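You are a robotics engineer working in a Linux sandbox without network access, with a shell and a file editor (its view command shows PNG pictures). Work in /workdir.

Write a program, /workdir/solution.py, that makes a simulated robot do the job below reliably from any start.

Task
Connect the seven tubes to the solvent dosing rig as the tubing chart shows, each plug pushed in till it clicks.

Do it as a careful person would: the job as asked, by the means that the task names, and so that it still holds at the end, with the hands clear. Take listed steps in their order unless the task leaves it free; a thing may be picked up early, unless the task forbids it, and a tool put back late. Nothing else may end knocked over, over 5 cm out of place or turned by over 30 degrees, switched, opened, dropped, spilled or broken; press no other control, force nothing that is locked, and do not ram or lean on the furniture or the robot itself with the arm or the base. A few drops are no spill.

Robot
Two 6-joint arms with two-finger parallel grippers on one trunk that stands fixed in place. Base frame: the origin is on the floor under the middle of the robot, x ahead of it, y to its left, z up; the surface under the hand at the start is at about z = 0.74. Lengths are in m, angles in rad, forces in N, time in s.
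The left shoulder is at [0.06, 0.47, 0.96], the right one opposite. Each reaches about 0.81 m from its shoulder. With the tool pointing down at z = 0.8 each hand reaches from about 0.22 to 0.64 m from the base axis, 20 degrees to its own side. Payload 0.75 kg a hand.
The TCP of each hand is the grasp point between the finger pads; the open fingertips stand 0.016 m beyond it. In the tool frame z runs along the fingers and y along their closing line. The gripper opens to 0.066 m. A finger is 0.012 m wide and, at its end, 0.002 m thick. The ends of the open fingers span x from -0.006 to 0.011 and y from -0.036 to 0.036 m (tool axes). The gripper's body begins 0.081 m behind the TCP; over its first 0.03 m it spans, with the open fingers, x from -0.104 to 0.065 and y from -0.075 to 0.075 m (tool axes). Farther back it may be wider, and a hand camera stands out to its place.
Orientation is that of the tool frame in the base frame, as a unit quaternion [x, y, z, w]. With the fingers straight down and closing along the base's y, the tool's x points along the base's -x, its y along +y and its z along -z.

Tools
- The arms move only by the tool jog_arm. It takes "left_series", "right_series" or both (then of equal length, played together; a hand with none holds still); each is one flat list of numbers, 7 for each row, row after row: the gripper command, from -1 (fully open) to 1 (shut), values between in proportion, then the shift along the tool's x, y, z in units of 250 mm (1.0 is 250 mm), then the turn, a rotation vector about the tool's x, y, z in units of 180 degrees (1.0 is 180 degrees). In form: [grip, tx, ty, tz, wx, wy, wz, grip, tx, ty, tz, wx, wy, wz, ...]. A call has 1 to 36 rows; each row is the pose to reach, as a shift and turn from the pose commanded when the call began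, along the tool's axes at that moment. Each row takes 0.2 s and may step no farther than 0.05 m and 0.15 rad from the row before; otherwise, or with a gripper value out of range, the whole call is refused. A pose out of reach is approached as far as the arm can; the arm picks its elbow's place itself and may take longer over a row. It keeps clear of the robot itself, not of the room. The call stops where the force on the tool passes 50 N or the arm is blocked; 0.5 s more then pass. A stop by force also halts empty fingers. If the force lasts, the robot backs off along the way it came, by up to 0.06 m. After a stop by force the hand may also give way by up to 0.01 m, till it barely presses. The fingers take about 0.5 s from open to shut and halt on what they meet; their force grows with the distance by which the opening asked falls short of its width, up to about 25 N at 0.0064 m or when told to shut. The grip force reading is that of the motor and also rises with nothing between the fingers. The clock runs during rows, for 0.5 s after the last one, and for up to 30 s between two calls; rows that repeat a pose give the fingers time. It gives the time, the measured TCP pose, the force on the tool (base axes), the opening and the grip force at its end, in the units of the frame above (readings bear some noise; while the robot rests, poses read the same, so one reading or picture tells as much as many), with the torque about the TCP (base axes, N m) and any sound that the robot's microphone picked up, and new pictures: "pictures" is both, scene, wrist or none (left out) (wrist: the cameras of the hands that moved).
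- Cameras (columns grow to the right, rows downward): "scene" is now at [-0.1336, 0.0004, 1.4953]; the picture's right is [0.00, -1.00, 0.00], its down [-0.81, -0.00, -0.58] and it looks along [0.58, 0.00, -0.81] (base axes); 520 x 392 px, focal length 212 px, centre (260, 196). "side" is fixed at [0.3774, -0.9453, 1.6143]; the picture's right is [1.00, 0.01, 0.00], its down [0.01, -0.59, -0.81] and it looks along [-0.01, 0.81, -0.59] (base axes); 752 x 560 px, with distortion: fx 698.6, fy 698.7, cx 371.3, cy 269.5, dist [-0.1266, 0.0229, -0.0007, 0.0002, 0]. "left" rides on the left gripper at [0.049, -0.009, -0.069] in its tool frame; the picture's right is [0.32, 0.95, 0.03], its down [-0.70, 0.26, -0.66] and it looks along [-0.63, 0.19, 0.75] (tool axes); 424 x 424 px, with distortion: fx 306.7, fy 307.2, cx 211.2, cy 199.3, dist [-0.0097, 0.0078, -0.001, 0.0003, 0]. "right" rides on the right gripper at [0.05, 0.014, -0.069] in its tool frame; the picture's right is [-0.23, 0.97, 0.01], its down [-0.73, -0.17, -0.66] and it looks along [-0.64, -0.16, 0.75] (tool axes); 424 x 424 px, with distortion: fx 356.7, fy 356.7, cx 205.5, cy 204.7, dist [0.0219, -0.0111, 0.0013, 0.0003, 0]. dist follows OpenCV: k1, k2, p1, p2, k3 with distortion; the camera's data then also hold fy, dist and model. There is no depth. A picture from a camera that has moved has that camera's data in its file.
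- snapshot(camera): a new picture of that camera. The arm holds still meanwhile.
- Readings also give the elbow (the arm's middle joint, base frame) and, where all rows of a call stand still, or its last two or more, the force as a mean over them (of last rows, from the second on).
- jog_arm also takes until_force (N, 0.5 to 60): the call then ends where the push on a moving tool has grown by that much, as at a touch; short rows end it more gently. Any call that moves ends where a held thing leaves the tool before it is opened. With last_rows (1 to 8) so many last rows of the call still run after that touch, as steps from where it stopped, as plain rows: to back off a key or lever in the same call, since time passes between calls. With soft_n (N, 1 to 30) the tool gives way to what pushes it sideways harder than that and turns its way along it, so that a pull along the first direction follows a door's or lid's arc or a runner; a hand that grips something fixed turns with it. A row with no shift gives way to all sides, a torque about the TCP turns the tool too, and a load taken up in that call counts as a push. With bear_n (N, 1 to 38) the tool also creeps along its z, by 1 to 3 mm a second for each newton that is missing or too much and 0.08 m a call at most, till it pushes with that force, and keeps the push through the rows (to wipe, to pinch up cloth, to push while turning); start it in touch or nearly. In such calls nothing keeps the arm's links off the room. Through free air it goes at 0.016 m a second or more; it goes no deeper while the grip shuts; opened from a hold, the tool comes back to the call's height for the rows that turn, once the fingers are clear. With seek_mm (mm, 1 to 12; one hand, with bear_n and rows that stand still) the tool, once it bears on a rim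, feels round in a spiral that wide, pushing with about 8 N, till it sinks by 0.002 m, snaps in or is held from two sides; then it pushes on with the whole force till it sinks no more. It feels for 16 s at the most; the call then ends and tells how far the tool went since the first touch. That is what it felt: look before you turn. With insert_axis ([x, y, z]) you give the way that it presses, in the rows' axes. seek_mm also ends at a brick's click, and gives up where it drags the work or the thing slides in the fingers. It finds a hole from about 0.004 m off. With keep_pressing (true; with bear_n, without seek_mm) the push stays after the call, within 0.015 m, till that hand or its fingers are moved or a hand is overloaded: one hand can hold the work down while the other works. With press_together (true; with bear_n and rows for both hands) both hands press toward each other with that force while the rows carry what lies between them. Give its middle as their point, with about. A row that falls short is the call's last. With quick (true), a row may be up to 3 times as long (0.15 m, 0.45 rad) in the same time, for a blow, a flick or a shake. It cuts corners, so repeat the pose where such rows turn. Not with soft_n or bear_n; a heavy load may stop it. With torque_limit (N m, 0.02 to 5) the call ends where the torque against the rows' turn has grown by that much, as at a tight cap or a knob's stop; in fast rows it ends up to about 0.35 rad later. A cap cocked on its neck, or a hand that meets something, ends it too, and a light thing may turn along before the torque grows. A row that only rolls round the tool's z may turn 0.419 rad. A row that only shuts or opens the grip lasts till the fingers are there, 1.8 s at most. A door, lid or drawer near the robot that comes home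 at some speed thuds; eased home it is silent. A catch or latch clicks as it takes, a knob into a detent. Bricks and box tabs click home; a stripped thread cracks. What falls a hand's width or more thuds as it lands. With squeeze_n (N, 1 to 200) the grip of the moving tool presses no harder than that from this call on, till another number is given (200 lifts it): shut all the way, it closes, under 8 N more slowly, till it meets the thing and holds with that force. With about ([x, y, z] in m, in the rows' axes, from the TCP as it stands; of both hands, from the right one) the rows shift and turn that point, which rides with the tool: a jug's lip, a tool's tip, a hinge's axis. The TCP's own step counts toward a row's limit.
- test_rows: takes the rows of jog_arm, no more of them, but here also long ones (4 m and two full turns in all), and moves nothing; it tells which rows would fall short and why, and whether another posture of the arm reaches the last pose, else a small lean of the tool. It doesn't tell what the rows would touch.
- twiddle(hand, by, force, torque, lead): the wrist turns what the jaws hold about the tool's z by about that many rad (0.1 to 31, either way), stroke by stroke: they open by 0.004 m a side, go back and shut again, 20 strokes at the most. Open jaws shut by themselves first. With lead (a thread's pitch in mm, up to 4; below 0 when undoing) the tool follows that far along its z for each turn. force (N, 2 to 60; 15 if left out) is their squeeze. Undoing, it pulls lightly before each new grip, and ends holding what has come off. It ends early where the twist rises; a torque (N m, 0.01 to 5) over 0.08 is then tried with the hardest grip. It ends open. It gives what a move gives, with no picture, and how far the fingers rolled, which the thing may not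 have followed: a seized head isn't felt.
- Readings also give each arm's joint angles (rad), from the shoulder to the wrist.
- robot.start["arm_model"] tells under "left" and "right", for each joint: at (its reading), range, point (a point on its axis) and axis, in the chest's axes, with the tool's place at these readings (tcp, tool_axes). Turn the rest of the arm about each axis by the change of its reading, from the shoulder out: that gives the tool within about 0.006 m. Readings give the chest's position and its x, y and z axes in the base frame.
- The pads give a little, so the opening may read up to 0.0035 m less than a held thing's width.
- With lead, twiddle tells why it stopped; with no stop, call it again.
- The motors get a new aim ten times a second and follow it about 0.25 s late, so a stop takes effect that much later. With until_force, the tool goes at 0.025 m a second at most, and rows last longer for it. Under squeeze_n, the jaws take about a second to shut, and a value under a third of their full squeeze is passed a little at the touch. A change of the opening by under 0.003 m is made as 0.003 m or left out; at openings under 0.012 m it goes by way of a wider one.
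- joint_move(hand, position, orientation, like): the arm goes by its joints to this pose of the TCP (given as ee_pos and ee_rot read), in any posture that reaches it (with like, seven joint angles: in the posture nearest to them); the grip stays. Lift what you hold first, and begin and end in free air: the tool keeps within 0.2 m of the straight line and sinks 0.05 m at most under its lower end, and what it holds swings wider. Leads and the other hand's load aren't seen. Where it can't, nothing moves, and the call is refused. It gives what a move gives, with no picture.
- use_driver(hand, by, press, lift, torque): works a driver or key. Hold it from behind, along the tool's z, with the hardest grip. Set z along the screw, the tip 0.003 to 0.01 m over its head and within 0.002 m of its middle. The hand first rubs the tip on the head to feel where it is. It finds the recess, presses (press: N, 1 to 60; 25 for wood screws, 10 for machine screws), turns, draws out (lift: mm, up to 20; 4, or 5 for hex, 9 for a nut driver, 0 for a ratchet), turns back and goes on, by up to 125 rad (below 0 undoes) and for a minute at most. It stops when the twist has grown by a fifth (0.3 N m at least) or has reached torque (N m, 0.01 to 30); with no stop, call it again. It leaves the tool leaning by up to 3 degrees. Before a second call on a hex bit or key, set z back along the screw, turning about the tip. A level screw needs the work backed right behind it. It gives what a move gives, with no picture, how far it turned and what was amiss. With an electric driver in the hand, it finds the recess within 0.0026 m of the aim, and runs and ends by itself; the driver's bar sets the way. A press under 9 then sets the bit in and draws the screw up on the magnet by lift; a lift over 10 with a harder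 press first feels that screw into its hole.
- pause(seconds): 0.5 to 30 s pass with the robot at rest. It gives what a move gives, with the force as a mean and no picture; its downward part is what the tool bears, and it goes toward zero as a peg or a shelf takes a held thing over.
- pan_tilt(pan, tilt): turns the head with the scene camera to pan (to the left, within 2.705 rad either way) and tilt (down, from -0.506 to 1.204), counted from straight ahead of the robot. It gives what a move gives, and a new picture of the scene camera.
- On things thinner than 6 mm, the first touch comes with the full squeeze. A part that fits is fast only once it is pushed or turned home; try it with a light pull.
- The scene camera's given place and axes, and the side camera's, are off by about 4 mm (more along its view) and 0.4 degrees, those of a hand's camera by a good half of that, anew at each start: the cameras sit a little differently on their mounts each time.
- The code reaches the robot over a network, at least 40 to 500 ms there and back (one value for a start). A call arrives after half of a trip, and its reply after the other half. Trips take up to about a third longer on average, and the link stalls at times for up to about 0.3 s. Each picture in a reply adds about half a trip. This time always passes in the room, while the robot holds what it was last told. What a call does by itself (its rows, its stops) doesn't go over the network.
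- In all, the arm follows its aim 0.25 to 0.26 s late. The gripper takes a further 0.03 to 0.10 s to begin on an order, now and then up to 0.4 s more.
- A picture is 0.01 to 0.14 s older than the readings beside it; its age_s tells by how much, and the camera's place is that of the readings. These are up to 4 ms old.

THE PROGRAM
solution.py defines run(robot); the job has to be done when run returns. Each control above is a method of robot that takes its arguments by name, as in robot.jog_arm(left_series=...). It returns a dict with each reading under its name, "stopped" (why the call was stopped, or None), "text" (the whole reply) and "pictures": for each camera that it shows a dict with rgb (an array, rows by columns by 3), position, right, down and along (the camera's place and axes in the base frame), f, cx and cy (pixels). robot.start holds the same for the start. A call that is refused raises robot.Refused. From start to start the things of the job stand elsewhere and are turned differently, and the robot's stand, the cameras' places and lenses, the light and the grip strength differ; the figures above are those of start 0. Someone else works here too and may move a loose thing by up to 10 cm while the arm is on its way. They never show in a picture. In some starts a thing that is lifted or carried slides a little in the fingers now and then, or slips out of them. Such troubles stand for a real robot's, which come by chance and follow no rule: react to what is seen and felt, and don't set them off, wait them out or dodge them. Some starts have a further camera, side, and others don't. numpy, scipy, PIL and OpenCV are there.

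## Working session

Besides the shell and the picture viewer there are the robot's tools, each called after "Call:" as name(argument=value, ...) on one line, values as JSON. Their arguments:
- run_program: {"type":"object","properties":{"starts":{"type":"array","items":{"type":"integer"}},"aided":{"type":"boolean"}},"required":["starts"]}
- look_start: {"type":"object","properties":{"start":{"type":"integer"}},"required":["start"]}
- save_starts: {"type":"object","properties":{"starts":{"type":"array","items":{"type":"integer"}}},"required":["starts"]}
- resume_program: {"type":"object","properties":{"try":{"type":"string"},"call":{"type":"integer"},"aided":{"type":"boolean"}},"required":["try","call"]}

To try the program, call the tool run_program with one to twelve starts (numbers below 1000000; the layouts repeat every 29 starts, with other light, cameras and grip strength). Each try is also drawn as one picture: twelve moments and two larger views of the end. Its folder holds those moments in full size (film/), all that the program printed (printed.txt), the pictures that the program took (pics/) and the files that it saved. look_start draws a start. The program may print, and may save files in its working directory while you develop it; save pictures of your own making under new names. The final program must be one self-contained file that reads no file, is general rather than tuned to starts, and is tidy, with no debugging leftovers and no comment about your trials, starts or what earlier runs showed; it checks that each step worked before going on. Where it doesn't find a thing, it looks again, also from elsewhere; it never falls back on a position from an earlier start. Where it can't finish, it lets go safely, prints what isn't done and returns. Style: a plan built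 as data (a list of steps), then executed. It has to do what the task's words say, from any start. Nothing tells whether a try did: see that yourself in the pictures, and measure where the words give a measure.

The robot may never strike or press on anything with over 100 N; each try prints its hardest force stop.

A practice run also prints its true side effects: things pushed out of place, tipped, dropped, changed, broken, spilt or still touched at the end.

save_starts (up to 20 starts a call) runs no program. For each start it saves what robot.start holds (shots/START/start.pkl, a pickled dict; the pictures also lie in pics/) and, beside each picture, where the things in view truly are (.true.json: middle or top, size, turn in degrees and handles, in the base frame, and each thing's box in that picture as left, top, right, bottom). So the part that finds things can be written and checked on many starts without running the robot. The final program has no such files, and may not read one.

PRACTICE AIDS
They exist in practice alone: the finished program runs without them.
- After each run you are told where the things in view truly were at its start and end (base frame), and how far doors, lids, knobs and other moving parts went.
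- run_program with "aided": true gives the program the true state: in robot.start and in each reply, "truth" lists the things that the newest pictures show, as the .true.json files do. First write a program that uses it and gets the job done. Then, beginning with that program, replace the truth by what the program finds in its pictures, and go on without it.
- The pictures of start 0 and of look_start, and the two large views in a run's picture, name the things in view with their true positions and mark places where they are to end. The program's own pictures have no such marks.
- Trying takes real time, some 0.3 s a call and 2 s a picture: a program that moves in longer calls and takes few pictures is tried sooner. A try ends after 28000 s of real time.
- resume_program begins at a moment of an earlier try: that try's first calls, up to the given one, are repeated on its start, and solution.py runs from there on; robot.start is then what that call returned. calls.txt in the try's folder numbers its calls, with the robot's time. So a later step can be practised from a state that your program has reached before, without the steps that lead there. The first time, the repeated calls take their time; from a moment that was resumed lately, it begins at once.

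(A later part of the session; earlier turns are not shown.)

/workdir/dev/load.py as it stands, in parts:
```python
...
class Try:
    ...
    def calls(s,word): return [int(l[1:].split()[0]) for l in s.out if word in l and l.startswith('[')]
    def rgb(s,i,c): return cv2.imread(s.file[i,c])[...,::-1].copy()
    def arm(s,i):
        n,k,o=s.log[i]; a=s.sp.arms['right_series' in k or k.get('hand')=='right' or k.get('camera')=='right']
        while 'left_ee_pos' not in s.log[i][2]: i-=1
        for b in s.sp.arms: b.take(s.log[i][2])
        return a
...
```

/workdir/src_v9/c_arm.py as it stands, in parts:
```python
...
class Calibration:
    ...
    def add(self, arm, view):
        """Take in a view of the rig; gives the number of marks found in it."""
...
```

View /workdir/v/a.png

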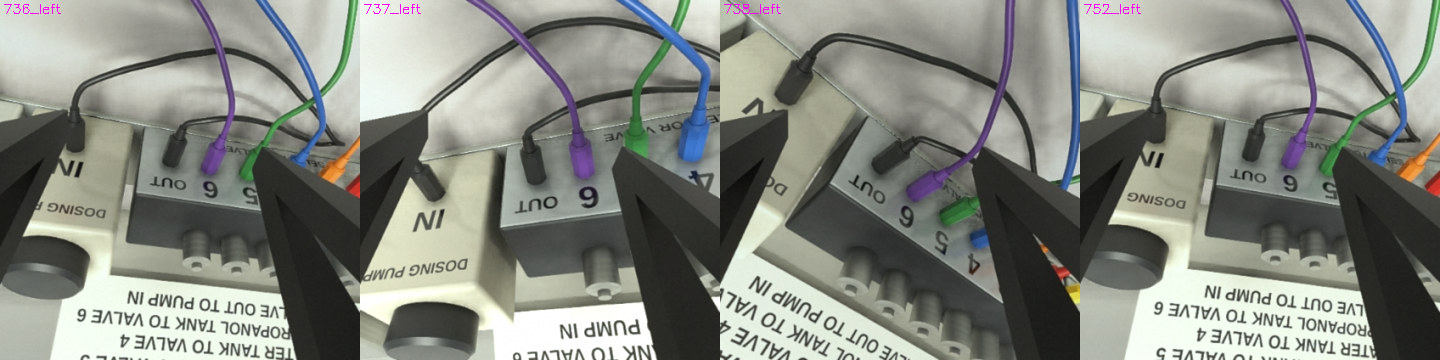

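View /workdir/runs/031_start121826/film.png

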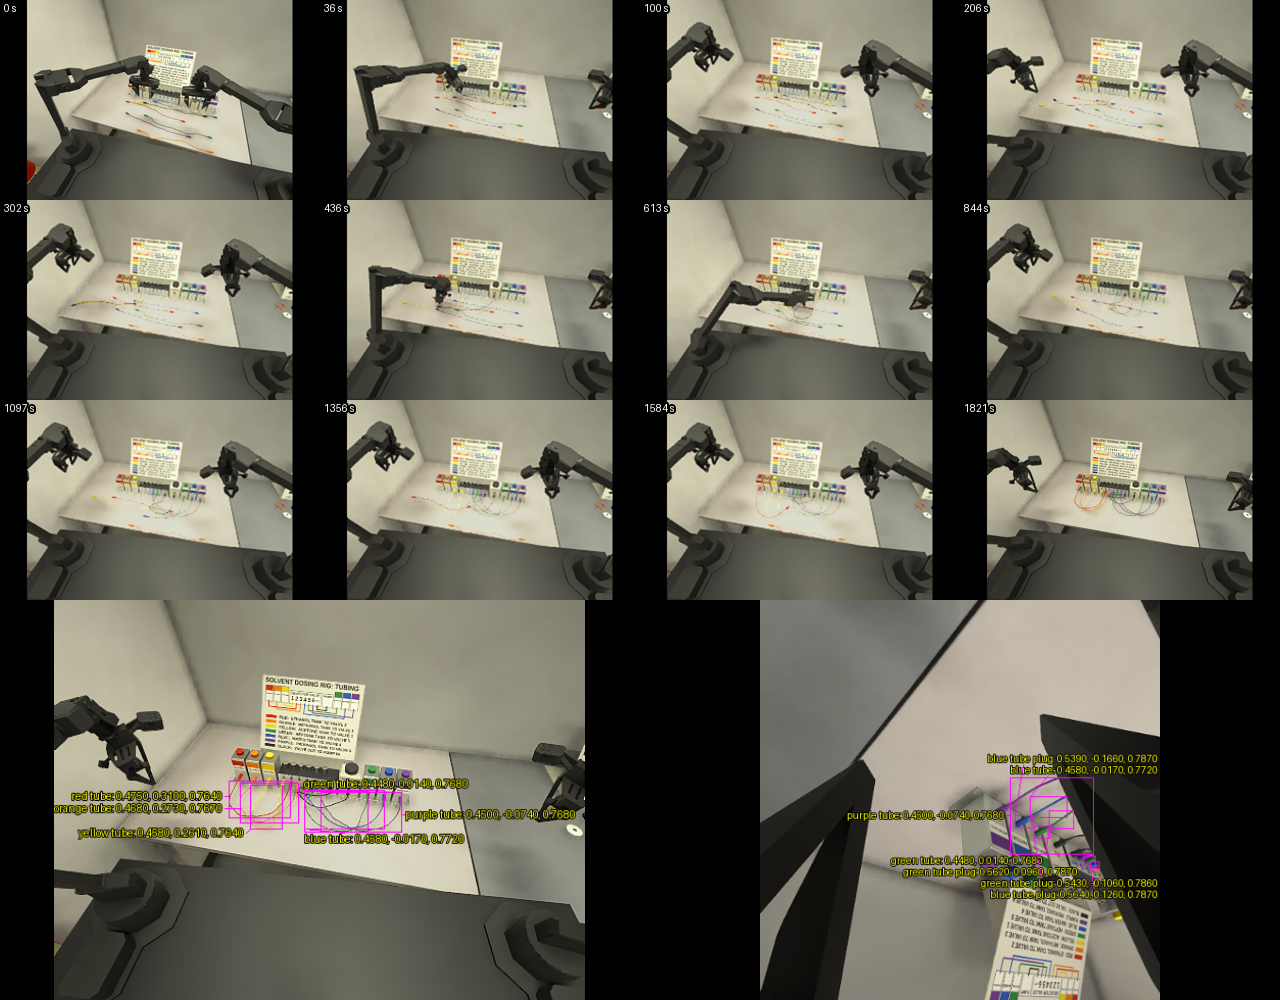

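```bash
cd /workdir; python3 - <<'EOF'
import cv2, numpy as np
a=[cv2.imread(f'runs/031_start121826/pics/{i}_left.png')[110:230,150:320] for i in (736,752)]
cv2.imwrite('v/a.png',np.hstack([cv2.resize(x,None,fx=4,fy=4,interpolation=cv2.INTER_CUBIC) for x in a]))
EOF
grep -n "PUSHES\b" src/*.py | head -2; python3 - <<'EOF'
import numpy as np
for r in ('113122',):
    L=[l.split() for l in open(f'/workdir/runs/031_start{r}/calls.txt') if l[0].isdigit()]
    t=np.array([float(l[1]) for l in L]); d=np.diff(t)
    s=''
    for i,x in enumerate(d):
        s+=(f'\n[{L[i+1][0]}] ' if x>7.5 else '')+f'{x:.1f} '
    print(s)
EOF
```

```text
src/f_hand.py:7:PUSHES, TAUT_PULL = (5, 13, 19, 25, 31, 36), 12
src/f_hand.py:298:        for low, high in zip(PUSHES, PUSHES[1:]):
2.4 1.2 3.6 1.7 2.1 2.0 1.6 1.3 1.6 2.0 3.3 2.3 1.8 2.4 2.2 1.7 2.4 2.6 1.9 2.3 3.5 5.2 2.2 
[25] 8.6 2.6 
[27] 23.8 3.6 2.0 1.4 1.4 1.0 1.4 1.0 4.3 1.2 1.2 1.4 2.4 2.3 6.6 2.6 
[43] 14.4 4.1 2.0 1.4 1.0 1.4 1.0 2.3 1.2 1.0 1.4 4.8 2.3 7.0 2.6 
[58] 16.6 3.4 1.1 1.5 1.0 1.4 1.0 1.9 1.1 1.3 1.4 2.8 2.4 6.9 2.6 
[73] 17.7 1.7 1.4 1.0 1.4 1.4 3.2 1.9 1.4 3.2 1.4 1.4 1.4 3.4 2.4 2.4 2.4 2.3 2.6 1.6 1.7 1.6 1.7 1.4 3.3 1.3 1.5 1.5 3.5 2.4 2.4 2.4 1.9 2.6 1.6 1.7 1.6 1.6 1.4 3.2 1.5 1.4 4.0 2.5 2.4 2.4 1.6 1.2 1.2 4.2 2.4 7.3 2.6 
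[126] 14.2 3.5 1.7 1.4 1.0 1.4 1.0 3.8 1.2 1.2 1.5 3.6 2.2 6.7 2.6 
[141] 14.3 1.8 1.4 1.4 1.0 1.4 1.4 6.5 1.5 1.4 1.4 3.3 1.4 3.2 2.4 2.5 1.6 1.2 1.2 3.7 2.2 6.6 2.6 
[164] 15.8 1.3 1.4 1.4 1.0 1.4 1.2 2.6 1.2 1.1 1.5 5.8 2.2 6.9 2.6 1.7 
[180] 14.3 4.9 2.0 1.4 1.0 1.4 1.0 2.6 1.2 1.0 1.4 5.9 2.2 6.6 2.7 1.6 
[196] 19.8 1.5 1.7 1.4 1.4 1.0 1.4 1.4 6.0 1.6 1.6 3.2 1.4 1.4 1.5 3.1 2.5 2.4 1.8 1.2 1.4 3.8 2.2 6.8 3.0 
[221] 11.2 4.6 2.1 1.4 1.4 1.0 1.4 1.4 5.6 1.6 1.4 3.2 1.4 1.4 1.5 3.2 2.4 2.4 2.1 1.6 1.2 1.2 3.8 2.3 5.3 4.2 
[247] 10.4 3.8 1.2 1.4 1.5 1.0 1.4 1.6 3.2 1.8 1.2 1.4 2.4 2.2 5.1 4.2 
[263] 9.3 3.8 1.2 1.4 1.6 1.4 1.0 1.4 1.8 3.0 1.8 1.2 1.4 2.4 2.3 6.3 2.6 2.6 2.2 
[282] 14.2 1.4 1.4 1.4 1.0 1.4 1.0 2.7 1.2 1.0 1.4 5.9 2.2 5.6 2.6 
[297] 9.5 4.5 1.9 1.4 1.4 1.0 1.6 1.4 5.6 1.7 1.4 3.2 1.4 3.2 2.4 2.5 2.4 1.6 1.4 1.2 3.6 2.3 5.8 2.6 2.6 2.2 
[323] 11.2 1.9 1.4 1.0 1.5 1.4 6.0 1.6 1.4 3.2 1.4 1.4 1.5 3.2 2.6 2.4 2.4 1.6 1.0 1.3 3.6 2.3 4.7 2.6 
[347] 7.8 3.8 1.8 1.4 1.4 1.0 1.4 1.4 3.6 1.6 1.4 3.4 1.4 1.4 1.4 3.2 2.4 2.4 1.6 1.1 1.2 3.6 2.3 5.6 6.0 6.3 2.2 6.0 6.8 7.1 2.3 6.1 3.3 1.6 1.5 1.0 1.4 1.4 1.4 1.4 1.2 1.4 3.6 2.2 6.2 5.5 1.6 1.4 1.0 1.5 1.4 5.2 1.7 1.4 3.2 1.4 1.5 1.3 3.2 2.5 2.3 2.4 1.6 1.2 1.2 3.7 2.3 5.2 2.2 1.9 1.4 1.0 1.4 1.0 3.2 1.2 1.2 1.5 2.4 2.2 5.3 6.7 5.8 1.4 1.4 1.0 1.4 1.0 2.2 1.2 1.2 1.4 2.4 2.2 3.6 2.6 
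[443] 9.2 5.8 1.4 1.0 1.4 1.0 2.2 1.2 1.0 1.5 2.4 2.3 4.4 6.2 1.5 1.5 1.0 1.4 1.4 6.5 1.7 1.4 3.2 1.4 1.4 3.3 2.4 2.4 2.4 1.6 1.2 1.3 3.5 2.3 4.5 6.4 1.9 1.4 1.4 1.0 1.6 1.4 6.4 1.6 1.4 3.2 1.4 1.4 1.4 3.2 2.4 2.4 1.6 1.0 1.2 3.7 2.3 4.0 3.0 1.8 1.4 1.4 0.9 1.5 1.4 
[508] 7.8 1.2 1.6 1.4 3.1 1.5 1.4 3.2 2.4 2.4 2.5 1.7 1.0 1.2 3.6 2.3 3.5 5.8 1.5 1.4 1.4 1.0 1.4 1.4 6.1 1.5 1.4 3.4 1.4 3.2 2.4 2.4 1.6 1.2 1.2 3.6 2.3 3.3 5.6 1.6 1.6 1.4 1.0 1.4 1.6 6.1 1.5 1.5 1.3 3.3 1.4 3.2 2.4 2.4 1.6 1.2 1.2 3.6 2.2 3.3 6.5 1.7 1.4 1.4 1.0 1.4 1.4 6.8 1.6 1.4 3.2 1.4 1.4 1.4 3.3 2.4 2.4 2.4 1.6 1.2 1.2 1.4 1.3 1.3 1.4 3.5 3.4 1.1 1.2 1.1 1.1 1.3 1.1 1.3 1.3 1.4 2.3 
```

View /workdir/v/a.png

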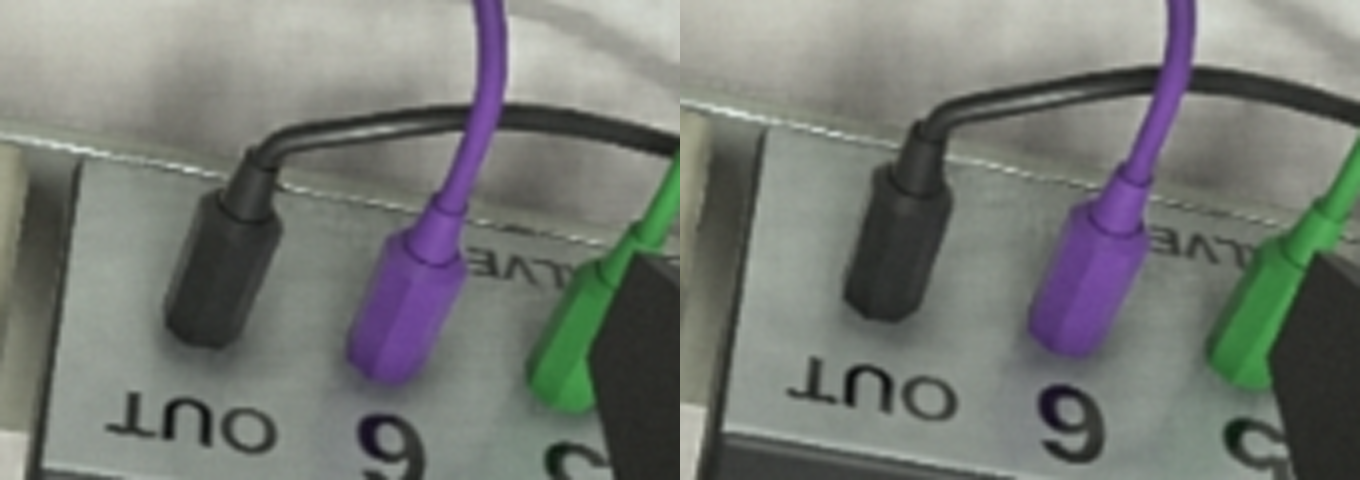

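```bash
cd /workdir; cat > solution.py <<'EOF'
def run(robot):
    seen = {}
    for reply in (robot.start, robot.snapshot(camera="scene"), robot.snapshot(camera="left"), robot.snapshot(camera="right")):
        for t in reply.get("truth") or []:
            if "plug" in str(t.get("name")):
                seen[(t["name"], tuple(t.get("middle") or ()))] = 1
    for k in sorted(seen, key=lambda k: -k[1][1]): print(k)
    print(robot.start.get("stopped"))
EOF
for r in 113122 110216 121826; do echo $r; ls runs/031_start$r/pics/*.png | xargs -n1 basename | sed 's/_left.png/l/;s/_right.png/r/' | tr '\n' ' '; echo; done
```

```text
113122
000l 000r 000_scene.png 000_side.png 003_scene.png 004r 005r 007r 008r 009r 011r 012r 013r 016l 017l 018l 020l 021l 022l 024l 025l 026l 028l 029l 031r 034l 037r 051r 052l 056l 059r 071r 072l 075l 079r 090r 091l 094l 095l 102l 119l 136l 151l 152r 155l 157r 168r 169l 172l 173l 181l 194l 195r 198l 199l 211l 212r 214l 215l 218r 229r 230l 232l 233l 234l 243l 257l 258r 260l 263r 270r 285r 286l 288l 290r 302r 303l 305l 308r 320r 321l 323r 325l 326l 338l 339r 341r 343l 351l 363l 364r 367r 369l 370l 376l 391l 392r 394l 396r 403r 417r 418l 420l 421l 422r 424l 426l 427r 429l 439l 440r 442l 448l 463l 464r 466r 476r 477l 480r 491r 492l 494r 495r 505r 507l 509l 515l 528l 529r 531r 539r 552r 553l 555l 563l 577l 578r 580l 587l 598l 600r 602l 609l 621l 622r 624r 631r 646r 647r 648r 649r 651l 652l 653l 654l 655l 656l 657l 658l 659l 660l 
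110216
000l 000r 000_scene.png 000_side.png 003_scene.png 004r 005r 007r 008r 009r 011r 012r 013r 016l 018l 019l 020l 022l 023l 024l 026l 027l 028l 030l 032r 035l 044l 061l 063r 066r 073r 087r 108r 109l 112l 120l 134l 135r 138r 145r 160r 177r 179l 181l 193l 194r 197l 198l 205l 218l 219r 222l 229l 243l 244r 247l 258l 259r 262l 273l 274r 277l 288l 289r 292l 303l 304r 307r 318r 319l 321l 334l 335r 337r 345r 354r 355l 357l 365l 376l 377r 380r 391r 392l 394r 401r 403l 405r 412r 425r 426l 428l 439l 440r 443l 454l 455r 457r 464r 475r 486r 487l 490r 501r 502l 504l 515l 516r 519l 529l 530r 532l 539l 551l 552r 554l 561l 572l 573r 576l 583l 594l 595r 597l 608l 609r 611l 622l 623r 625l 632l 644l 645r 647l 654l 669l 670l 671l 672l 673l 674l 675l 676l 677l 678l 679l 682r 683r 684r 685r 
121826
000l 000r 000_scene.png 000_side.png 003_scene.png 004r 005r 007r 008r 009r 011r 012r 013r 016l 017l 018l 020l 021l 022l 024l 025l 026l 028l 029l 031r 034r 035r 043r 044l 048r 051l 063l 064r 067r 068r 076r 078l 081r 084l 095l 097r 100r 102l 103l 114l 115r 118r 120l 121l 128l 141l 158l 159r 161r 164l 172l 178l 179r 181r 184l 195l 196r 199r 201l 209l 220l 233l 252l 253r 255r 258l 265l 277l 279r 281r 282r 289r 301r 302l 304r 307l 314l 326l 328r 330r 332l 339l 351l 356l 357r 359r 362l 369l 380l 381r 383r 385r 392r 406r 407l 410r 411r 418r 429r 430l 433r 435l 442l 455l 457r 459r 461l 468l 479l 480r 483r 485l 492l 505l 506r 508r 511l 523l 524r 526r 528l 539l 540r 543r 545l 556l 557r 559r 561l 568l 582l 598l 616l 617r 619r 621l 628l 640l 641r 644l 655l 656r 658l 665l 679l 680r 683r 685l 692l 704l 705r 707l 714l 727l 728l 729l 730l 731l 732l 733l 734l 735l 736l 737l 738l 752l 754r 755r 756r 757r 
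```

Call:
resume_program(try="031_start121826", call=701, aided=true)

```text
start 121826: the program crashed; ended at 1821 s after 3 calls; force stops 1, the hardest at 52 N; side effects: none; picture: runs/032_start121826/film.png
truly, at the start (base frame, m): red tube middle [0.48, 0.182, 0.746]; red tube plug middle [0.523, 0.407, 0.749], turned -1.0 degrees; red tube plug middle [0.424, -0.041, 0.749], turned -11.0 degrees; orange tube middle [0.266, 0.014, 0.746]; orange tube plug middle [0.291, 0.234, 0.749], turned -6.0 degrees; orange tube plug middle [0.243, -0.211, 0.749], turned -2.0 degrees; yellow tube middle [0.523, 0.098, 0.747]; yellow tube plug middle [0.533, 0.328, 0.749], turned 179.0 degrees; yellow tube plug middle [0.531, -0.132, 0.749], turned 8.0 degrees; green tube middle [0.36, 0.01, 0.746]; green tube plug middle [0.419, 0.226, 0.749], turned -13.0 degrees; green tube plug middle [0.337, -0.216, 0.749], turned -8.0 degrees; blue tube middle [0.531, -0.032, 0.746]; blue tube plug middle [0.568, 0.197, 0.749], turned -11.0 degrees; blue tube plug middle [0.508, -0.262, 0.749], turned -4.0 degrees; purple tube middle [0.352, 0.143, 0.746]
truly, at the end (base frame, m): red tube middle [0.475, 0.31, 0.764]; red tube plug middle [0.588, 0.394, 0.787], turned -94.0 degrees; red tube plug middle [0.57, 0.188, 0.787], turned 87.0 degrees; orange tube middle [0.468, 0.273, 0.767]; orange tube plug middle [0.582, 0.335, 0.786], turned -90.0 degrees; orange tube plug middle [0.567, 0.157, 0.787], turned 84.0 degrees; yellow tube middle [0.458, 0.261, 0.764]; yellow tube plug middle [0.577, 0.276, 0.787], turned 85.0 degrees; yellow tube plug middle [0.572, 0.218, 0.786], turned -91.0 degrees; green tube middle [0.448, 0.014, 0.768]; green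 tube plug middle [0.562, 0.096, 0.787], turned -95.0 degrees; green tube plug middle [0.543, -0.106, 0.786], turned 88.0 degrees; blue tube middle [0.458, -0.017, 0.772]; blue tube plug middle [0.564, 0.126, 0.787], turned -95.0 degrees; blue tube plug middle [0.539, -0.166, 0.787], turned -96.0 degrees; purple tube middle [0.45, -0.074, 0.768]
Traceback (most recent call last):
  File "solution.py", line 7, in run
    for k in sorted(seen, key=lambda k: -k[1][1]): print(k)
             ~~~~~~^^^^^^^^^^^^^^^^^^^^^^^^^^^^^^
  File "solution.py", line 7, in <lambda>
    for k in sorted(seen, key=lambda k: -k[1][1]): print(k)
                                         ~~~~^^^
IndexError: tuple index out of range
```

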